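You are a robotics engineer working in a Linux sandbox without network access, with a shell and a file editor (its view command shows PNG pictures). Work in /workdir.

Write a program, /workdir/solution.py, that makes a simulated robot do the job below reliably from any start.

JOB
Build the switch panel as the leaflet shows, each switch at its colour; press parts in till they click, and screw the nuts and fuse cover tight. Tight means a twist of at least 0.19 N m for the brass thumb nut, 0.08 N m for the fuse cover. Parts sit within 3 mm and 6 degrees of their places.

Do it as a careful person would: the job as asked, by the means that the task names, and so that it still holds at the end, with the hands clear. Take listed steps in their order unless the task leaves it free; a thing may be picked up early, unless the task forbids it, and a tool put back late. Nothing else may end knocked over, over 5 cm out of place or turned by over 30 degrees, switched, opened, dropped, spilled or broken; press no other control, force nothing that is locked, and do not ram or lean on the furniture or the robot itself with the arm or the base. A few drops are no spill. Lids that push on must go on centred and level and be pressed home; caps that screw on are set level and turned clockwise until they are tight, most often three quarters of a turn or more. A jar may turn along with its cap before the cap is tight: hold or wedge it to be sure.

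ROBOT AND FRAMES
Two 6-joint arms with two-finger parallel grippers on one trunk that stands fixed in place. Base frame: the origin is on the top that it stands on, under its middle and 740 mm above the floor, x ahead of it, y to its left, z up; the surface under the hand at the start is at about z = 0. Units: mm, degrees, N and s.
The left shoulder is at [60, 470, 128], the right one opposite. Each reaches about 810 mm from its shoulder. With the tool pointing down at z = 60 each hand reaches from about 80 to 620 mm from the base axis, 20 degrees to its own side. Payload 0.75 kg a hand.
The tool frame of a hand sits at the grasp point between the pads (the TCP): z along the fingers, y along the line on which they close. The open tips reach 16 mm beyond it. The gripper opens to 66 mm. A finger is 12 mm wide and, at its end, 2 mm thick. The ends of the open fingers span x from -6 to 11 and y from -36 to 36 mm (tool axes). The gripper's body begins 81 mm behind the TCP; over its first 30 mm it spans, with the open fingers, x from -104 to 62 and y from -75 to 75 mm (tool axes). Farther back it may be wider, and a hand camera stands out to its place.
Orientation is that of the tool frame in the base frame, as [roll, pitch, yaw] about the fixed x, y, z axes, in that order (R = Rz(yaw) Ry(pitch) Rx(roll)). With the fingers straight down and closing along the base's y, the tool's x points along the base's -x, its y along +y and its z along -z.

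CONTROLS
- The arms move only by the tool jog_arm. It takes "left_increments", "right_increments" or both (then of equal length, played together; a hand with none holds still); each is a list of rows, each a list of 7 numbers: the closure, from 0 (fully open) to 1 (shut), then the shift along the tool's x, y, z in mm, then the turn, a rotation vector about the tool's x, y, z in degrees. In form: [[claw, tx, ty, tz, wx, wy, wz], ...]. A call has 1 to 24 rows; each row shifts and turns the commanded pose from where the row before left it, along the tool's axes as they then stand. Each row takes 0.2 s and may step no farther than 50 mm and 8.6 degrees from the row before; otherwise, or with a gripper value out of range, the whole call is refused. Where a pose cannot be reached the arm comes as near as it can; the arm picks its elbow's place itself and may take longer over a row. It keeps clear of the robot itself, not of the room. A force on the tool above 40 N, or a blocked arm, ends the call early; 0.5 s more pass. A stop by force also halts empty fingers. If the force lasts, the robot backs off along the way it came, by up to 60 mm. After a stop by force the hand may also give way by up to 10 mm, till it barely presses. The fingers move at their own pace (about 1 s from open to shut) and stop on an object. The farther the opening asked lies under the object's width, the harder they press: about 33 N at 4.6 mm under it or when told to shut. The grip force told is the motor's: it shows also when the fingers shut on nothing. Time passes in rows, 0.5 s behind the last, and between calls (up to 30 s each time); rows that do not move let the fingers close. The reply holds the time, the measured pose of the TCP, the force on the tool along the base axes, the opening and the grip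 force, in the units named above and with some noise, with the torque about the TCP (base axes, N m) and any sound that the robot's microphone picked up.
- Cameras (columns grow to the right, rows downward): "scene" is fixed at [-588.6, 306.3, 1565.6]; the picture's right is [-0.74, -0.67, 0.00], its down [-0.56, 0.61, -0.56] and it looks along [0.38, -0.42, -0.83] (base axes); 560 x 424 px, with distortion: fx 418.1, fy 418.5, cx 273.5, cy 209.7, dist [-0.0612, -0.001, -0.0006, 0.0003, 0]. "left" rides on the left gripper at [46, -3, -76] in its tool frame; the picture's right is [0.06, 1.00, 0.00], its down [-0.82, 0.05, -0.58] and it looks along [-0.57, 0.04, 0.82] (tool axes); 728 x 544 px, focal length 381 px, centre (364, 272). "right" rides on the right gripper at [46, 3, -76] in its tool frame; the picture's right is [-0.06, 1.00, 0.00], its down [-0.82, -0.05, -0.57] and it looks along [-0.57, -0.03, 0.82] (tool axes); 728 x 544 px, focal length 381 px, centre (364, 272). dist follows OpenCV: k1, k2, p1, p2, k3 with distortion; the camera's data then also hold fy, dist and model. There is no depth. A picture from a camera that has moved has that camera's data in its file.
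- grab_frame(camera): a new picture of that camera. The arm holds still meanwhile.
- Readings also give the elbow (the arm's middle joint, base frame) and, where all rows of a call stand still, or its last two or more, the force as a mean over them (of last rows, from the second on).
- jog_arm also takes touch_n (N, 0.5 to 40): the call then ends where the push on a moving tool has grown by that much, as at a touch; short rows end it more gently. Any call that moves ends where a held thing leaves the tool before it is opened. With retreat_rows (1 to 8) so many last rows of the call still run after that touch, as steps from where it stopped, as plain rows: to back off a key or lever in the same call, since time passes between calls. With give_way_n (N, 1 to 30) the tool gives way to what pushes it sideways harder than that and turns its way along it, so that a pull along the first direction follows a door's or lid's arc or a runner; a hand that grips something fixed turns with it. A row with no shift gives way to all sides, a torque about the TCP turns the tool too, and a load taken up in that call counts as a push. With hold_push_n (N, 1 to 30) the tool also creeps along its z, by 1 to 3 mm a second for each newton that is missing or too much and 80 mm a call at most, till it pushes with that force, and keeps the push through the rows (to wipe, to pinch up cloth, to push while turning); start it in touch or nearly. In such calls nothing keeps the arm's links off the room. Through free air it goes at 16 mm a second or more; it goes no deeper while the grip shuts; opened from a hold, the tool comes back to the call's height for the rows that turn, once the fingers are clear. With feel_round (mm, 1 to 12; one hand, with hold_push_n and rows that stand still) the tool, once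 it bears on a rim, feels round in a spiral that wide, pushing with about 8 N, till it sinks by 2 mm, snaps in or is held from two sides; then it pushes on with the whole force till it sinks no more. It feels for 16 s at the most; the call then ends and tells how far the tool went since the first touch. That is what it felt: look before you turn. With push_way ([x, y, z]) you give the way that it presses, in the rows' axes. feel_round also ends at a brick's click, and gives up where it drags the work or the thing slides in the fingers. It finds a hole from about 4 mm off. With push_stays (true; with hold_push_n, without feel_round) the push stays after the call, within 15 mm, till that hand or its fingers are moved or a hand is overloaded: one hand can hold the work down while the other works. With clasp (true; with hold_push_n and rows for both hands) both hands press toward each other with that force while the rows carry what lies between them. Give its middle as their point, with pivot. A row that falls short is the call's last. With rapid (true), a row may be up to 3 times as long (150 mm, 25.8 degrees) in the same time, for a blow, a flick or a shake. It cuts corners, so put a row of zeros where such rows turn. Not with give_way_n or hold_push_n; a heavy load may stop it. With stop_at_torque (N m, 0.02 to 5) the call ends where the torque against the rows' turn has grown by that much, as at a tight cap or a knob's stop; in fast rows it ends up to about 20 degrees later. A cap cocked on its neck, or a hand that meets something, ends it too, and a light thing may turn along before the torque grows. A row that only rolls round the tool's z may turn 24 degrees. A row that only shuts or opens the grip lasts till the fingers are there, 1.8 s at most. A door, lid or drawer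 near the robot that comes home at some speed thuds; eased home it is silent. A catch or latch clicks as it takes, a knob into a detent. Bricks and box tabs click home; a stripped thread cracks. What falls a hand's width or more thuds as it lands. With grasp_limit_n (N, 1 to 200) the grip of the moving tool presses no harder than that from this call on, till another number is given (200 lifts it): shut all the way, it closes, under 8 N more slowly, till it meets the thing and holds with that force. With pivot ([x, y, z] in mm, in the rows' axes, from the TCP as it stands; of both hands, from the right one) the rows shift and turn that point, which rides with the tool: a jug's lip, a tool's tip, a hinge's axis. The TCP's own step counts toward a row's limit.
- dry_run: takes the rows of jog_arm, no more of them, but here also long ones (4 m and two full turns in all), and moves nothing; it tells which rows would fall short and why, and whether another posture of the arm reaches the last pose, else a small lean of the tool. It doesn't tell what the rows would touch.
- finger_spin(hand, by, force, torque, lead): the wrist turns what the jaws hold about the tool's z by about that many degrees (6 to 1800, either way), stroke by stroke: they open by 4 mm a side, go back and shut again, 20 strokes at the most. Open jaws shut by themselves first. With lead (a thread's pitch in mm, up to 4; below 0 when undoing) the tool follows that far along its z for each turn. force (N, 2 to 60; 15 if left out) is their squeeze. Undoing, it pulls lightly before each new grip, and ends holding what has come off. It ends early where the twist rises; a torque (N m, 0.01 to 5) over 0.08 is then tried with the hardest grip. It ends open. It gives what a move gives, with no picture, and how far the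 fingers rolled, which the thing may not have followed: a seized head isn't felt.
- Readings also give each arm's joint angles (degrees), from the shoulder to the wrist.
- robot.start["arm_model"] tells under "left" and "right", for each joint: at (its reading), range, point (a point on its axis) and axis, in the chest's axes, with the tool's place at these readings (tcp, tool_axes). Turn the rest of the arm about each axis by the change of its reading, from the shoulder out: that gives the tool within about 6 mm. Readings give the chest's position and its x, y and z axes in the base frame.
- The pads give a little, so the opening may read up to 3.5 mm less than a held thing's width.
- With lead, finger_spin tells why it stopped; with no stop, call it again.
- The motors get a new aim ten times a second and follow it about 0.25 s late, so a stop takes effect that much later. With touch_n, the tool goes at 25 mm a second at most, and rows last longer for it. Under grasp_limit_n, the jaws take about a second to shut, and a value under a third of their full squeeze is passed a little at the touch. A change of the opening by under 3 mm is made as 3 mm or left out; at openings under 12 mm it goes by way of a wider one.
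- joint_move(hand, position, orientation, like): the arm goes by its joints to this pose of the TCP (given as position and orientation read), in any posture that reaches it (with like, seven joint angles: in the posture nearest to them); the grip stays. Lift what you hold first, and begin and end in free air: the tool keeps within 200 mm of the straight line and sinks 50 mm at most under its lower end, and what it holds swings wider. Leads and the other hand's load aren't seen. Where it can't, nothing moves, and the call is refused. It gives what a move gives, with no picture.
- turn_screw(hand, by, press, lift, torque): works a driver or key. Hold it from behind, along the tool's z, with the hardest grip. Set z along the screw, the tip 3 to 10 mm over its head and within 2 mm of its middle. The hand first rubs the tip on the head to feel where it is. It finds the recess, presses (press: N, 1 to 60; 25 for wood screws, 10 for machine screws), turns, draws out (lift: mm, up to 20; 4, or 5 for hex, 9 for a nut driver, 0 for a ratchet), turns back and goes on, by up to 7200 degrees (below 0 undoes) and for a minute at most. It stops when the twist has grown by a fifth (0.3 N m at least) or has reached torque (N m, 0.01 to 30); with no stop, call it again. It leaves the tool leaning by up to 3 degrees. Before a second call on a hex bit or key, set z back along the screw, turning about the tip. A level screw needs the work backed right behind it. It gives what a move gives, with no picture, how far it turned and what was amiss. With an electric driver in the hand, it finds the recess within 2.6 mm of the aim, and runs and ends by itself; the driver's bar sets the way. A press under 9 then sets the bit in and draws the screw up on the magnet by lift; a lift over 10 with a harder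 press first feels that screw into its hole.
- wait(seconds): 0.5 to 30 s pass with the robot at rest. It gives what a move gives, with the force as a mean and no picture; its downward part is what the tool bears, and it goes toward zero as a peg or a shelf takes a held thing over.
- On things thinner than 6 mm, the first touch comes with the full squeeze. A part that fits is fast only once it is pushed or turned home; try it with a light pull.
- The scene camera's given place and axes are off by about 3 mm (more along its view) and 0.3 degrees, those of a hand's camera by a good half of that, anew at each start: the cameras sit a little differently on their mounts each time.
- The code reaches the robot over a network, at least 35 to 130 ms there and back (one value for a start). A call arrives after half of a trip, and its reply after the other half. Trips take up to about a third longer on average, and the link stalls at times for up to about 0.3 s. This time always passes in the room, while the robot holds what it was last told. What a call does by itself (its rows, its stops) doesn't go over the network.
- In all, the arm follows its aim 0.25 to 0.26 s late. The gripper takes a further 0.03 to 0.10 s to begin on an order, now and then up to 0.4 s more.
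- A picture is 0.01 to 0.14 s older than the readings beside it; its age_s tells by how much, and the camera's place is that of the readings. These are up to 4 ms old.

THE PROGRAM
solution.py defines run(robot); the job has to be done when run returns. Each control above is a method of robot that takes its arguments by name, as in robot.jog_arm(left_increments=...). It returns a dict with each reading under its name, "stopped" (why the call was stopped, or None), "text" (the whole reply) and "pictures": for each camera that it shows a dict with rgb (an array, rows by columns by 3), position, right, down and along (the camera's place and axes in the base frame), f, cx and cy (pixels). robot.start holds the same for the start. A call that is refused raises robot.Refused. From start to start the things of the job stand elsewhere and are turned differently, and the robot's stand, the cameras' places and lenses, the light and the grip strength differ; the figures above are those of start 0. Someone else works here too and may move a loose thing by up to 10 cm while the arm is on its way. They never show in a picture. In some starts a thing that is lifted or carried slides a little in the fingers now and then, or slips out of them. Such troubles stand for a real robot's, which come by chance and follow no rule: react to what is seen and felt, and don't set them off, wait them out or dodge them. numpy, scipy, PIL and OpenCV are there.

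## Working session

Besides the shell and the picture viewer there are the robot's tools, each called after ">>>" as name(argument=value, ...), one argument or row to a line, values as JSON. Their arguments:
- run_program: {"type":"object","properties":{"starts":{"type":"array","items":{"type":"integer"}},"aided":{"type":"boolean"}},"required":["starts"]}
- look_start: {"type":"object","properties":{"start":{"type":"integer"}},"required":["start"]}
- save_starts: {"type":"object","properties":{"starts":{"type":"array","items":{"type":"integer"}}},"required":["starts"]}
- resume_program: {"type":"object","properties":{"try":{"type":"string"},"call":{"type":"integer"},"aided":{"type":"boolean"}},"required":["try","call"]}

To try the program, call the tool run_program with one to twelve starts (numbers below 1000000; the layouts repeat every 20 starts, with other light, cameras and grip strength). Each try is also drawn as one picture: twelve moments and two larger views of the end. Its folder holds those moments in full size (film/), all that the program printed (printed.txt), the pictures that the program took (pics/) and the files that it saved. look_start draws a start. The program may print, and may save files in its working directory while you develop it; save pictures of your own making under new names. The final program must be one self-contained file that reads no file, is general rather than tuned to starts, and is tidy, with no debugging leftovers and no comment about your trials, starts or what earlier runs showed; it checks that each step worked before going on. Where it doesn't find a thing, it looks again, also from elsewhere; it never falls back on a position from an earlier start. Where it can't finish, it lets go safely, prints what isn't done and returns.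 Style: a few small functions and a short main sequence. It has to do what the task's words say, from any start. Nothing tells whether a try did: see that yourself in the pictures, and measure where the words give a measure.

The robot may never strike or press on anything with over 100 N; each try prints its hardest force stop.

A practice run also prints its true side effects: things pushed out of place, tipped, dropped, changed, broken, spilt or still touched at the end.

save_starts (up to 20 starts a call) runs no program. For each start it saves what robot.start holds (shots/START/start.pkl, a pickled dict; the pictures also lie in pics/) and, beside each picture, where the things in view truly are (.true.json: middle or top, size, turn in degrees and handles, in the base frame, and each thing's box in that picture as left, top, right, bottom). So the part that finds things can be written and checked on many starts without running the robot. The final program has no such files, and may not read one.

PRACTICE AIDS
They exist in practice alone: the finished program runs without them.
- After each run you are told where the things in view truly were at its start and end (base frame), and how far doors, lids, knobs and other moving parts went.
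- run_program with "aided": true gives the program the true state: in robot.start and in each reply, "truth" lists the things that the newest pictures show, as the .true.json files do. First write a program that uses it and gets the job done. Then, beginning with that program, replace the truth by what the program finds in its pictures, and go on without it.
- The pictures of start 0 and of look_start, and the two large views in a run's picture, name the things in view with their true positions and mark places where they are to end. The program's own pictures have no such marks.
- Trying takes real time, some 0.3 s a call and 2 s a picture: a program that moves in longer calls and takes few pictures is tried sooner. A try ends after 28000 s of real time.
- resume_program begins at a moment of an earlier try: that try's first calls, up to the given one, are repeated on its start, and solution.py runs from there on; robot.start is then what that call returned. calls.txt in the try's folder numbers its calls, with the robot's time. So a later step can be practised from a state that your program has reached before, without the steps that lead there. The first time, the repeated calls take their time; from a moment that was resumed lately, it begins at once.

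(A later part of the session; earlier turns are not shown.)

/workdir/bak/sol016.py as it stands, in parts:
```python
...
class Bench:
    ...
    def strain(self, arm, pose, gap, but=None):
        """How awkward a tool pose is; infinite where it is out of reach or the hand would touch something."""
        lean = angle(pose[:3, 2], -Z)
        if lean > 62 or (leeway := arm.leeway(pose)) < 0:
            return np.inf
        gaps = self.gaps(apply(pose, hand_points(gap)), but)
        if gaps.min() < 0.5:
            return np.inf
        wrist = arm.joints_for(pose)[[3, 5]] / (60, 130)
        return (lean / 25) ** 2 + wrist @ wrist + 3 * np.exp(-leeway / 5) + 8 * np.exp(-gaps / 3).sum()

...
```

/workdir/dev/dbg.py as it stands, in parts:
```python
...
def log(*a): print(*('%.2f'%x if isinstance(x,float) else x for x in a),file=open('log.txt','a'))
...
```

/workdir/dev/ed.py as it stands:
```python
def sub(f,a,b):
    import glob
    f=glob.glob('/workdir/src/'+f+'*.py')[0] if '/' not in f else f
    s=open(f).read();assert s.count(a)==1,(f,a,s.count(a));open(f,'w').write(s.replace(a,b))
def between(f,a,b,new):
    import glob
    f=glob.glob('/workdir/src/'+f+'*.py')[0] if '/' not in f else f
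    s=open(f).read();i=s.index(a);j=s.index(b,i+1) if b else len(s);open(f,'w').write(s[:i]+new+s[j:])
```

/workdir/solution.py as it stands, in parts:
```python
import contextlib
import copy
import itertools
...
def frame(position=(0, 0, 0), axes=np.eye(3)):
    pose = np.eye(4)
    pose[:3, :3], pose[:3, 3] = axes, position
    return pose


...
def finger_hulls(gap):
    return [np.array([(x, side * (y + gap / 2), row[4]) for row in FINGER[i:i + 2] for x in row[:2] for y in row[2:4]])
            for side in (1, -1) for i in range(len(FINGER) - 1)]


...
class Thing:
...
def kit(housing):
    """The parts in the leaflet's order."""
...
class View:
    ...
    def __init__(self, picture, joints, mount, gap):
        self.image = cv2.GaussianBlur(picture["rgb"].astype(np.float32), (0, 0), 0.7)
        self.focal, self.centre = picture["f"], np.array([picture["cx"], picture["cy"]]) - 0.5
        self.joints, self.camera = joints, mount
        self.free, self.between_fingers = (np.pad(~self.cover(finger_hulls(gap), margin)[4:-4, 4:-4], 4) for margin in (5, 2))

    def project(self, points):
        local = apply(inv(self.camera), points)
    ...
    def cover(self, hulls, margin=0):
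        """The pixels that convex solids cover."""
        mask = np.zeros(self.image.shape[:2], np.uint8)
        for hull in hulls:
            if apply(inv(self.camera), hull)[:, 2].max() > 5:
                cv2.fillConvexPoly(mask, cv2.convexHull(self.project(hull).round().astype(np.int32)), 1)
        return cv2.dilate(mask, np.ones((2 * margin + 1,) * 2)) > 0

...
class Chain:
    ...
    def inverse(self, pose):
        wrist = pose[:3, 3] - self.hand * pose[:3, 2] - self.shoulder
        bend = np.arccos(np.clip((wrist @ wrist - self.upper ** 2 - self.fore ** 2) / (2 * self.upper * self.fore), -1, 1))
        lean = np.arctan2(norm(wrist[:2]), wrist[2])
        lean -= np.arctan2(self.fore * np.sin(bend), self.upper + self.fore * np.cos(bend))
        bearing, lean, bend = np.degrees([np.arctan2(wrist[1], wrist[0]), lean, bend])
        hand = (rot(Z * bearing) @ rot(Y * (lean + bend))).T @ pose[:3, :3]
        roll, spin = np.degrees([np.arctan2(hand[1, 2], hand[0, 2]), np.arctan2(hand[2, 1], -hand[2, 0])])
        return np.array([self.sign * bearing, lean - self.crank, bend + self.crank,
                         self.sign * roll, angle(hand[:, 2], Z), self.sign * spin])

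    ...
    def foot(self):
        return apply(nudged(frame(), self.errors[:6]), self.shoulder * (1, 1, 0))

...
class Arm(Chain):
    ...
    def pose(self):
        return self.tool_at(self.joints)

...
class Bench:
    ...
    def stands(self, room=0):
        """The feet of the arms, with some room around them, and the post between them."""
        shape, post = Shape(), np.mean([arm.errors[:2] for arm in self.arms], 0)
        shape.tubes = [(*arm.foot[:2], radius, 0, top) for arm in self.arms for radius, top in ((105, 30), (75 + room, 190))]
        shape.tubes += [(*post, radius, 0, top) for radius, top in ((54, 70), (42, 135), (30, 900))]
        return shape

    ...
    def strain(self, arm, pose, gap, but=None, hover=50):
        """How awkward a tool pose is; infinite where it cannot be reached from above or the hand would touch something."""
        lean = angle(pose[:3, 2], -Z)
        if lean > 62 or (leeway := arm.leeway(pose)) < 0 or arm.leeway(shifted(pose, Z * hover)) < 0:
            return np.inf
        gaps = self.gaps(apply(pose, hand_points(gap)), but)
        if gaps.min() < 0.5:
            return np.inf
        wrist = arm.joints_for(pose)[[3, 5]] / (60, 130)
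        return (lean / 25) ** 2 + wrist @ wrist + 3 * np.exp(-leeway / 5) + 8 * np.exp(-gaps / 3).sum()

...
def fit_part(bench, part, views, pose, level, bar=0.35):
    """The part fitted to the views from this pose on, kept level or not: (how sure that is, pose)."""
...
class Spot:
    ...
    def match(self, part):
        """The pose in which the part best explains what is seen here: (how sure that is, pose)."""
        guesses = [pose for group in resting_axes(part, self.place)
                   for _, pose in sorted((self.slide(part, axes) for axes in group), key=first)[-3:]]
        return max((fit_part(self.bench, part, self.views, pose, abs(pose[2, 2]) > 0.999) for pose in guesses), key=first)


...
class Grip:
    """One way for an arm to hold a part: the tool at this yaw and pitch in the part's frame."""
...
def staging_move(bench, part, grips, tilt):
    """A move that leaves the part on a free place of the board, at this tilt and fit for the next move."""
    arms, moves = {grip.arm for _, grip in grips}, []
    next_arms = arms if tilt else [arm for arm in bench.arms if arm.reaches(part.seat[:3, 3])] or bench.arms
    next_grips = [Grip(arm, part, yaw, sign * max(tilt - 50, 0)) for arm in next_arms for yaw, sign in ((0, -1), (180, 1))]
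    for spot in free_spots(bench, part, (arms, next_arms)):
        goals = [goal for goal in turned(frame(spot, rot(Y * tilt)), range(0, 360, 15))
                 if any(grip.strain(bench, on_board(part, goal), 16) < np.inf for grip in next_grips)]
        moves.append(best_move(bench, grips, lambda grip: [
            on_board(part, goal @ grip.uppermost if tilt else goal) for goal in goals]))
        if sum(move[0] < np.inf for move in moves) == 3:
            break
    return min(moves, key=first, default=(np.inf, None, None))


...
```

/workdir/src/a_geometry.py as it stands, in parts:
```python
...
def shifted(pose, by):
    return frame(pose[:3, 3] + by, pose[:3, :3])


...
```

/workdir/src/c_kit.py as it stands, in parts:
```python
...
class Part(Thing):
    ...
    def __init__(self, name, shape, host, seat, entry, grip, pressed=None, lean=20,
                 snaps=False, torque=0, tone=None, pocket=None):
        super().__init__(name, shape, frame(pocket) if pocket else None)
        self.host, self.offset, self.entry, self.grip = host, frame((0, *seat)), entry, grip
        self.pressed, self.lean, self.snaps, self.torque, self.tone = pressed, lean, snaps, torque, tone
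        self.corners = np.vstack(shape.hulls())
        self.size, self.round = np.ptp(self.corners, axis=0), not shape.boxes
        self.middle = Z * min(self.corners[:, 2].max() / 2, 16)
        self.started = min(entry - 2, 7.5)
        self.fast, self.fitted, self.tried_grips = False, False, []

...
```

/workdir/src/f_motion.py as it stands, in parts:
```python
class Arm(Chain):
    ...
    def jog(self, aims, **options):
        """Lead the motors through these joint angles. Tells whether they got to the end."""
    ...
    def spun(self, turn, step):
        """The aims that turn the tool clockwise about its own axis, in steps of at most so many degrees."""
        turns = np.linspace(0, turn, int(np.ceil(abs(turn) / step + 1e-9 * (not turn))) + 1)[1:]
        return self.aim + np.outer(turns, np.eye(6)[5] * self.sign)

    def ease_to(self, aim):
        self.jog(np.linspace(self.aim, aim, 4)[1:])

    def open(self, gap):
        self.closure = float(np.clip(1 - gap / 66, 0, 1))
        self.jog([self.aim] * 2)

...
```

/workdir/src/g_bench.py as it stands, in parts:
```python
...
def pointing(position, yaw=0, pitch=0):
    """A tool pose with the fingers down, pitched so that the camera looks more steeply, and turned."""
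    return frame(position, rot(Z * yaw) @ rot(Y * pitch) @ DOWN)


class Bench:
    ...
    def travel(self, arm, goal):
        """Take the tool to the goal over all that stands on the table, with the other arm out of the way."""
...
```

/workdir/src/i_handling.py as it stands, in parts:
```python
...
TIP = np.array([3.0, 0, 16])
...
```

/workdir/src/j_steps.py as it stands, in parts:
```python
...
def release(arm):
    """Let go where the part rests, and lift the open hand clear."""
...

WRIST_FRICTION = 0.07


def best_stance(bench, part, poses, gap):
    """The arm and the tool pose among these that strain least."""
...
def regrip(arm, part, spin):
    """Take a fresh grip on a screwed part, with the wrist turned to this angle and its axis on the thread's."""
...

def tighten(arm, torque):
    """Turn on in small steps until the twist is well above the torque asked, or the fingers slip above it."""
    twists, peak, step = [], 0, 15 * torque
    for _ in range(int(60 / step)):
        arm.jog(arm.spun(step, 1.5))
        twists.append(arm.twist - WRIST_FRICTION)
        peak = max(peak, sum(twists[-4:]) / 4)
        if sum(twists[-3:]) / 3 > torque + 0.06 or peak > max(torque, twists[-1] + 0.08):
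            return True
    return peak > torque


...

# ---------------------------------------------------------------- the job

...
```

View /workdir/runs/020_start107/film.png

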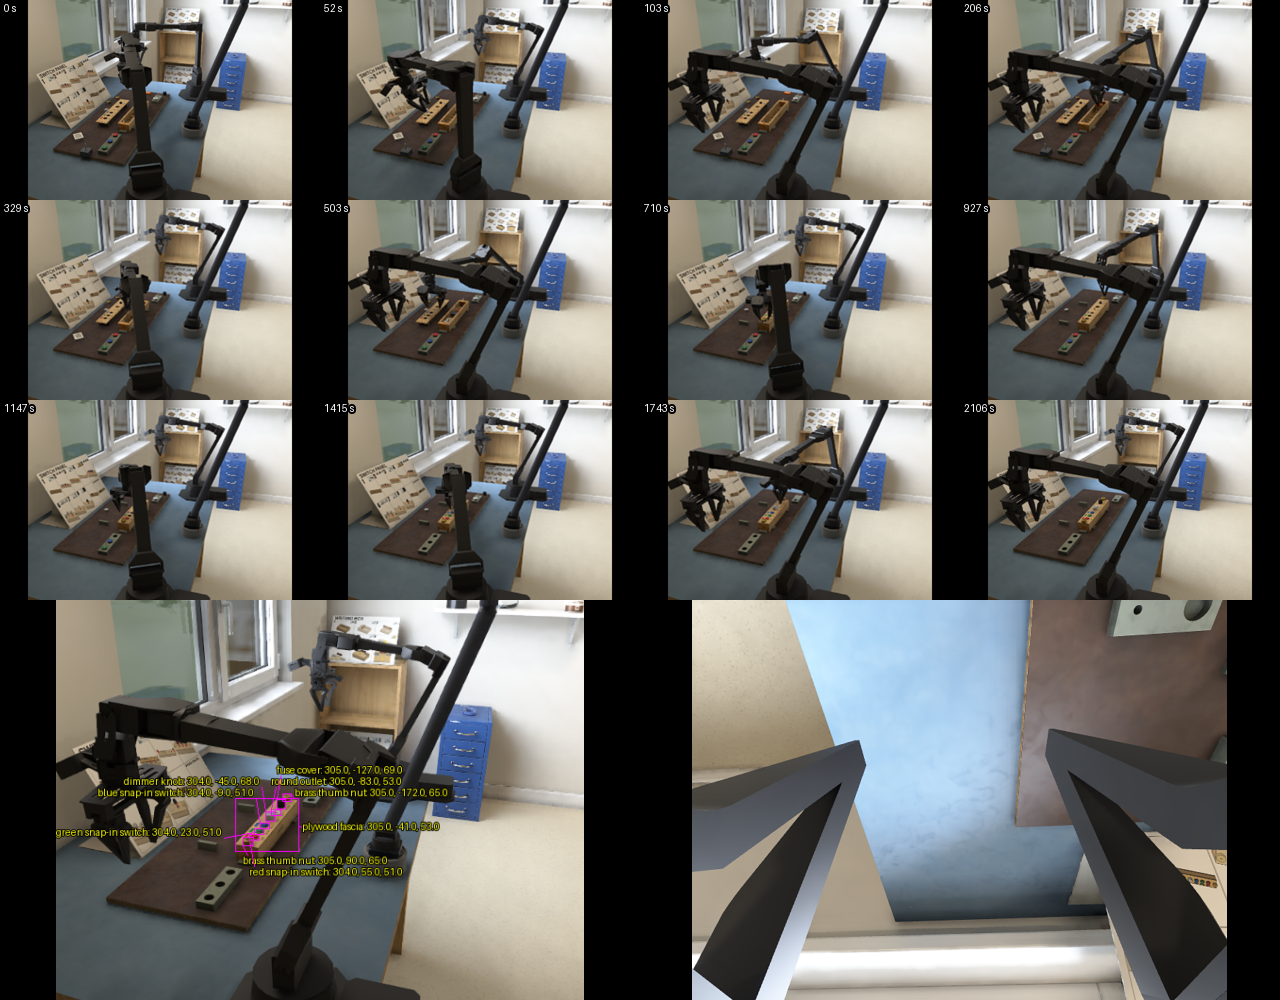

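```bash
cd /workdir; cat > dev/tw2.py <<'E'
import sys,glob,numpy as np
for r in sorted(sum((glob.glob('/workdir/runs/'+a+'*') for a in sys.argv[1:]),[])):
    out={};cur=None
    for l in open(r+'/log.txt'):
        if l.startswith('=='): cur=l[3:].split(' call')[0]
        if l.startswith('    tw'): w=l.split();out.setdefault(cur,[]).append((int(w[1]),float(w[2])))
    s=''
    for k,v in out.items():
        i=next((i for i,(a,t) in enumerate(v) if -45<a<-30 and i+1<len(v) and 0<=v[i+1][0]-a<6),len(v))
        free=[t for a,t in v[:i-1]];T=np.array([t for a,t in v[i:]]);pk=np.convolve(T,np.ones(3)/3,'valid').max()
        s+=' | %s free %.3f(%d) peak %.2f net %.2f'%(k[:6],np.mean(free),len(free),pk,pk-np.mean(free))
    print(r[-3:],s)
E
python dev/tw2.py 019 020; ./lg 020_start107 | grep -v "^ look" | sed -n '/== fuse call/,/== fuse cover/p' | cut -c1-150
```

```text
t52  | left n free 0.055(6) peak 0.33 net 0.27 | right  free 0.058(6) peak 0.33 net 0.27 | fuse c free 0.045(2) peak 0.23 net 0.18
t61  | left n free 0.052(6) peak 0.35 net 0.30 | right  free 0.055(6) peak 0.28 net 0.22 | fuse c free 0.050(2) peak 0.24 net 0.19
t64  | left n free 0.055(6) peak 0.29 net 0.24 | right  free 0.060(6) peak 0.32 net 0.26 | fuse c free 0.030(2) peak 0.23 net 0.20
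t65  | left n free 0.047(6) peak 0.30 net 0.25 | right  free 0.048(6) peak 0.36 net 0.31 | fuse c free 0.035(2) peak 0.25 net 0.21
t66  | left n free 0.043(6) peak 0.33 net 0.29 | right  free 0.062(6) peak 0.34 net 0.28 | fuse c free 0.045(2) peak 0.22 net 0.17
t67  | left n free 0.035(6) peak 0.32 net 0.29 | right  free 0.062(6) peak 0.35 net 0.28 | fuse c free 0.045(2) peak 0.21 net 0.17
t68 
t70  | left n free 0.045(6) peak 0.31 net 0.27 | right  free 0.072(6) peak 0.32 net 0.24 | fuse c free 0.035(2) peak 0.22 net 0.19
t73  | left n free 0.055(6) peak 0.32 net 0.27 | right  free 0.057(6) peak 0.31 net 0.26 | fuse c free 0.050(2) peak 0.23 net 0.18
t75  | left n free 0.052(6) peak 0.33 net 0.28 | right  free 0.057(6) peak 0.36 net 0.30 | fuse c free 0.020(2) peak 0.21 net 0.19
t76  | left n free 0.060(6) peak 0.33 net 0.27 | right  free 0.050(6) peak 0.34 net 0.29 | fuse c free 0.010(2) peak 0.23 net 0.22
t79  | left n free 0.055(6) peak 0.27 net 0.22 | right  free 0.052(6) peak 0.32 net 0.27 | fuse c free 0.085(2) peak 0.21 net 0.13
100  | left n free 0.047(6) peak 0.27 net 0.22 | right  free 0.068(6) peak 0.33 net 0.26 | fuse c free 0.045(2) peak 0.23 net 0.19
101  | left n free 0.047(6) peak 0.34 net 0.29 | right  free 0.062(6) peak 0.34 net 0.28 | fuse c free 0.015(2) peak 0.23 net 0.22
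102  | left n free 0.038(6) peak 0.33 net 0.29 | right  free 0.065(6) peak 0.32 net 0.26 | fuse c free 0.030(2) peak 0.22 net 0.19
103  | left n free 0.060(6) peak 0.34 net 0.28 | right  free 0.040(6) peak 0.31 net 0.27 | fuse c free 0.025(2) peak 0.23 net 0.21
104  | left n free 0.043(6) peak 0.37 net 0.33 | right  free 0.057(6) peak 0.29 net 0.23 | fuse c free 0.030(2) peak 0.22 net 0.19
105  | left n free 0.045(6) peak 0.30 net 0.26 | right  free 0.060(6) peak 0.29 net 0.23 | fuse c free 0.045(2) peak 0.22 net 0.17
106  | left n free 0.052(6) peak 0.34 net 0.29 | right  free 0.053(6) peak 0.32 net 0.27 | fuse c free 0.055(2) peak 0.22 net 0.16
107  | left n free 0.043(6) peak 0.34 net 0.29 | right  free 0.038(6) peak 0.32 net 0.28 | fuse c free 0.035(2) peak 0.22 net 0.18
108  | left n free 0.065(6) peak 0.32 net 0.26 | right  free 0.057(6) peak 0.32 net 0.26 | fuse c free 0.035(2) peak 0.23 net 0.19
109  | left n free 0.063(6) peak 0.32 net 0.26 | right  free 0.053(6) peak 0.32 net 0.27 | fuse c free 0.090(2) peak 0.22 net 0.13
110  | left n free 0.045(6) peak 0.31 net 0.27 | right  free 0.050(6) peak 0.34 net 0.29 | fuse c free 0.045(2) peak 0.24 net 0.19
111  | left n free 0.060(6) peak 0.31 net 0.25 | right  free 0.052(6) peak 0.32 net 0.27 | fuse c free 0.040(2) peak 0.25 net 0.21
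== fuse call 969 cpu 114
 seen True [-110.2 -268.2 19.2] tilt 0 yaw -0 proud inf 
 move right pitch 0 final [-65. -85.4 42.] tilt 0 yaw 30
 picked gap 5.00 hold [-1.3 -0. -3.4 0.2 -0.5 -0.5]
 load 0.19 [0.1 -0. -0.1 0. -0.1 0.] gap 5.00
 load 0.12 [0.1 -0. -0.1 0. 0.1 0.] gap 5.00
 lined [-0.3 0.1 26.6 0.1 -0.1 0.1] host [-65.4 0. 53.]
 lowered [0.5 0.5 7.8 0.3 -0.1 -0.2] [0.1 0.7 8.]
 FEEL False [0.3 -0.6 8. -0.4 -0.6 0.] [-3.7 -4.3 8.2]
 load 0.14 [-0.2 0. -0. -0. -0.3 -0.] gap 5.00
 load 0.15 [0. -0. -0.1 0.1 -0.1 0.] gap 5.00
 lined [0.3 0.2 27.8 0.2 -0.4 0.] host [-65.4 -0.6 53.]
 lowered [0.1 0.1 7.9 0. -0.2 0.1] [-0.6 -1.9 9.2]
 FEEL False [0. -0.4 8.1 -0.3 -0.6 0.2] [-3. -1.2 8.5]
 load 0.34 [-0.3 -0. 0.1 -0.1 -0.5 -0.] gap 5.00
 load 0.04 [0. -0. 0. -0. -0. -0.] gap 5.00
 lined [0.3 0.2 28.4 0. 0.1 0.] host [-65.3 -0.9 53.]
 lowered [0.2 0. 8.1 0.2 -0.2 -0.1] [-0.6 -0.7 7.8]
 FEEL False [-0.5 0. 8.2 -0.5 -0.7 0.4] [-2. -1. 8.6]
 RECOVER call 1059 (array([-60.7, -85.6, 111.]), 5.0, 0.0) <run_path>.Trouble: it does not go in ['install', 'advance', 'insert']
 load 0.32 [-0.3 0.1 0. 0. -0.6 -0.] gap 5.00
 FORCE ['set_down', 'lower'] call 1067 [-108.2 -266.6 53.] [-3.5 -2.7 13.6]
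 lowered [-0. 0.3 0.3 -0.1 0.4 -0.4] [-3.5 -2.7 13.6]
== fuse call 1071 cpu 118
 seen True [-110.3 -268. 19.6] tilt 0 yaw -0 proud inf 
 move right pitch 0 final [-64.9 -86.9 42.] tilt 0 yaw 0
 picked gap 5.00 hold [-0.5 -0. 0.7 0. 0. -0.2]
 load 0.42 [-0.2 -0. -0.1 0.1 0.3 -0.] gap 5.00
 load 0.06 [0. 0. 0. -0. 0.1 -0.] gap 5.00
 lined [0.2 0.2 27.7 0. 0.1 0.3] host [-65.3 -1. 53.]
 lowered [0.4 0. 3.9 0.4 -0. -0.] [-1.2 -1.4 7.5]
== fuse call 1125 cpu 120
 seen True [-64.6 -87. 41.5] tilt 0 yaw 0 proud -0.53 
== fuse cover call 1130 cpu 120
```

```bash
cd /workdir; for s in 100 104 110; do ./lg 020_start$s | grep -v "^ look" | sed -n '/== left nut/,/== red switch/p' | grep " tw" | tail -32 | awk '{printf "%s:%s/%s%s%s%s  ", $2,$3,$4,$5,$6,$7} END {print ""}'; echo; done; ls runs | grep 012; ls runs/012*; grep -n "grip\b\|def .*screw\|def .*tight" runs/012*/solution.py | head -20
```

```text
151:0.06/22.30[-2.81.5-0.2]  152:0.05/22.80[-0.50.41.5]  152:0.06/22.80[0.30.60.4]  152:0.04/22.30[-0.10.30.7]  151:0.05/22.90[-0.90.50.]  136:-0.17/22.40[0.3-1.-0.5]  -38:0.25/22.60[0.2-1.60.1]  -35:0.27/22.60[-0.7-0.70.7]  -33:0.28/22.60[-0.2-1.60.7]  -29:0.25/22.70[0.1-0.50.4]  -27:0.27/22.90[0.1-0.10.1]  -24:0.23/22.90[-1.8-0.1-0.2]  -21:0.19/22.90[-0.20.20.1]  -18:0.18/22.90[0.-1.20.1]  151:0.08/22.80[-0.11.4-0.4]  151:0.05/22.70[0.72.0.8]  151:0.09/22.60[0.61.4-0.5]  151:0.07/22.90[0.2-2.10.3]  152:0.08/22.60[-0.7-1.90.4]  151:0.04/22.60[-0.3-1.20.8]  132:-0.10/23.00[1.10.40.4]  -37:0.11/22.40[-0.7-0.12.3]  -34:0.17/22.30[0.0.80.4]  -31:0.17/22.30[0.1-0.20.8]  -29:0.16/22.30[0.61.11.9]  -26:0.17/22.30[-0.3-0.21.3]  -23:0.22/22.30[0.0.12.]  -21:0.22/22.30[1.7-0.72.4]  -18:0.26/22.30[0.90.1.4]  -15:0.30/22.40[0.9-0.41.2]  -12:0.32/22.40[-0.2-1.1.2]  -9:0.36/22.40[0.2-1.94.9]  

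-35:0.23/22.80[0.60.10.4]  -32:0.26/22.80[-0.40.50.6]  -29:0.23/22.80[0.61.0.1]  -26:0.13/22.80[-0.6-0.30.4]  -23:0.13/22.80[0.10.6-0.3]  -20:0.09/22.40[-0.4-0.21.1]  -17:0.08/22.40[-0.2-0.63.7]  -15:0.16/22.40[-0.1-0.51.6]  -12:0.25/22.10[-0.61.11.]  -9:0.30/22.40[-0.91.52.5]  -6:0.23/22.40[-0.70.93.6]  -4:0.34/22.40[-2.40.85.5]  -1:0.36/22.40[-3.12.4.1]  2:0.41/22.40[-3.71.52.6]  151:0.08/22.40[0.81.7-0.4]  151:0.04/22.40[1.40.50.8]  151:0.09/22.80[0.32.0.1]  151:0.04/22.10[2.1.90.7]  151:0.01/22.80[-0.1-3.4-0.6]  151:0.08/22.80[-0.4-2.80.2]  134:-0.20/22.10[-0.6-0.4-0.1]  -38:0.23/22.40[1.0.70.4]  -35:0.24/22.40[1.80.50.5]  -32:0.25/22.40[2.31.20.3]  -29:0.28/22.40[2.1-0.60.2]  -27:0.31/22.40[1.91.40.1]  -24:0.28/22.40[1.30.30.4]  -21:0.26/22.80[2.10.50.8]  -18:0.26/22.80[3.41.40.]  -15:0.23/22.80[4.20.60.5]  -12:0.21/22.80[2.92.51.5]  -9:0.17/22.80[2.91.50.8]  

151:0.03/22.20[-0.20.9-0.4]  151:0.02/22.80[-0.51.40.4]  152:0.05/22.80[0.3-2.50.3]  151:0.05/22.50[1.1-1.70.5]  152:0.06/22.80[1.1-1.20.1]  152:0.06/22.50[0.3-0.60.]  134:-0.13/22.50[0.60.3-0.5]  -38:0.13/22.20[-0.6-0.6-0.4]  -35:0.16/22.20[-0.2-1.4-0.5]  -32:0.20/22.20[-0.6-0.31.6]  -29:0.21/22.20[-0.70.11.4]  -27:0.24/22.20[-1.11.51.6]  -24:0.30/22.20[-0.80.41.9]  -21:0.29/22.20[-0.80.51.6]  -18:0.32/22.50[-1.70.2.2]  -15:0.31/22.50[-2.21.83.3]  -13:0.30/22.50[-1.72.47.5]  -9:0.13/22.50[-2.73.67.7]  152:0.08/22.50[2.0.4-0.2]  151:0.05/22.20[0.30.9-0.1]  152:0.04/22.80[2.61.4-0.2]  152:0.02/22.50[1.12.21.6]  151:0.06/22.50[-0.4-1.2-0.7]  151:0.05/22.80[1.61.1-0.5]  137:-0.12/22.20[-0.21.4-0.4]  -38:0.21/22.50[-0.1-0.3-0.5]  -35:0.27/22.50[0.8-1.-0.3]  -32:0.32/22.50[-1.3-1.40.8]  -29:0.32/22.50[-1.-0.71.5]  -27:0.39/22.50[-1.-1.2.2]  

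012_start15
calls.txt
film.png
log.txt
printed.txt
solution.py
243:    grip: the height down to which the fingers take it. pressed: the opening and height at which they press it home.
246:    def __init__(self, name, shape, seat, entry, grip, pressed=None, torque=0, lean=20):
248:        self.seat, self.entry, self.grip, self.pressed, self.torque = frame((0, *seat)), entry, grip, pressed, torque
723:# ---------------------------------------------------------------- choosing a grip
735:        height = part.grip + corner if abs(pitch) < 90 else part.corners[:, 2].max() - 2 - corner
752:        found += sorted(((grip.strain(bench, part.pose, 12), grip) for grip in grips), key=first)[:1 if part.round else 4]
757:    """The grip, and the turn of the goal about the upright, that strain least: (strain, grip, goal)."""
759:    for (taking, grip), turn in itertools.product(grips, turns):
762:            best = min(best, (taking + grip.strain(bench, shifted(pose, Z * lift), 7), grip, pose), key=first)
768:    grips = [(strain + (grip.pitch / 15) ** 2, grip) for strain, grip in grips
769:             if (part.round or abs(grip.pose[:3, 1] @ across) > 0.9) and abs(grip.pitch) <= part.lean]
778:    arms = [min(bench.arms, key=lambda arm: norm(arm.foot - seat)), *(grip.arm for _, grip in grips[:1])]
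793:        _, grip, goal = plan(bench, part, grips)
794:        if grip:
795:            return grip, goal, plan is seating_move
966:def screw(B,arm,p,target):
968:    def regrip(q6,lim):
969:        arm.open(34);P=pointing(target[:3,3]+Z*(max(z,0)+p.grip+16));q=arm.joints_for(P);q[5]=q6*arm.sign
972:        P=regrip(-160,10)
978:    P=regrip(-30,200);q0=arm.joints[5];a0=arm.aim[5]
```

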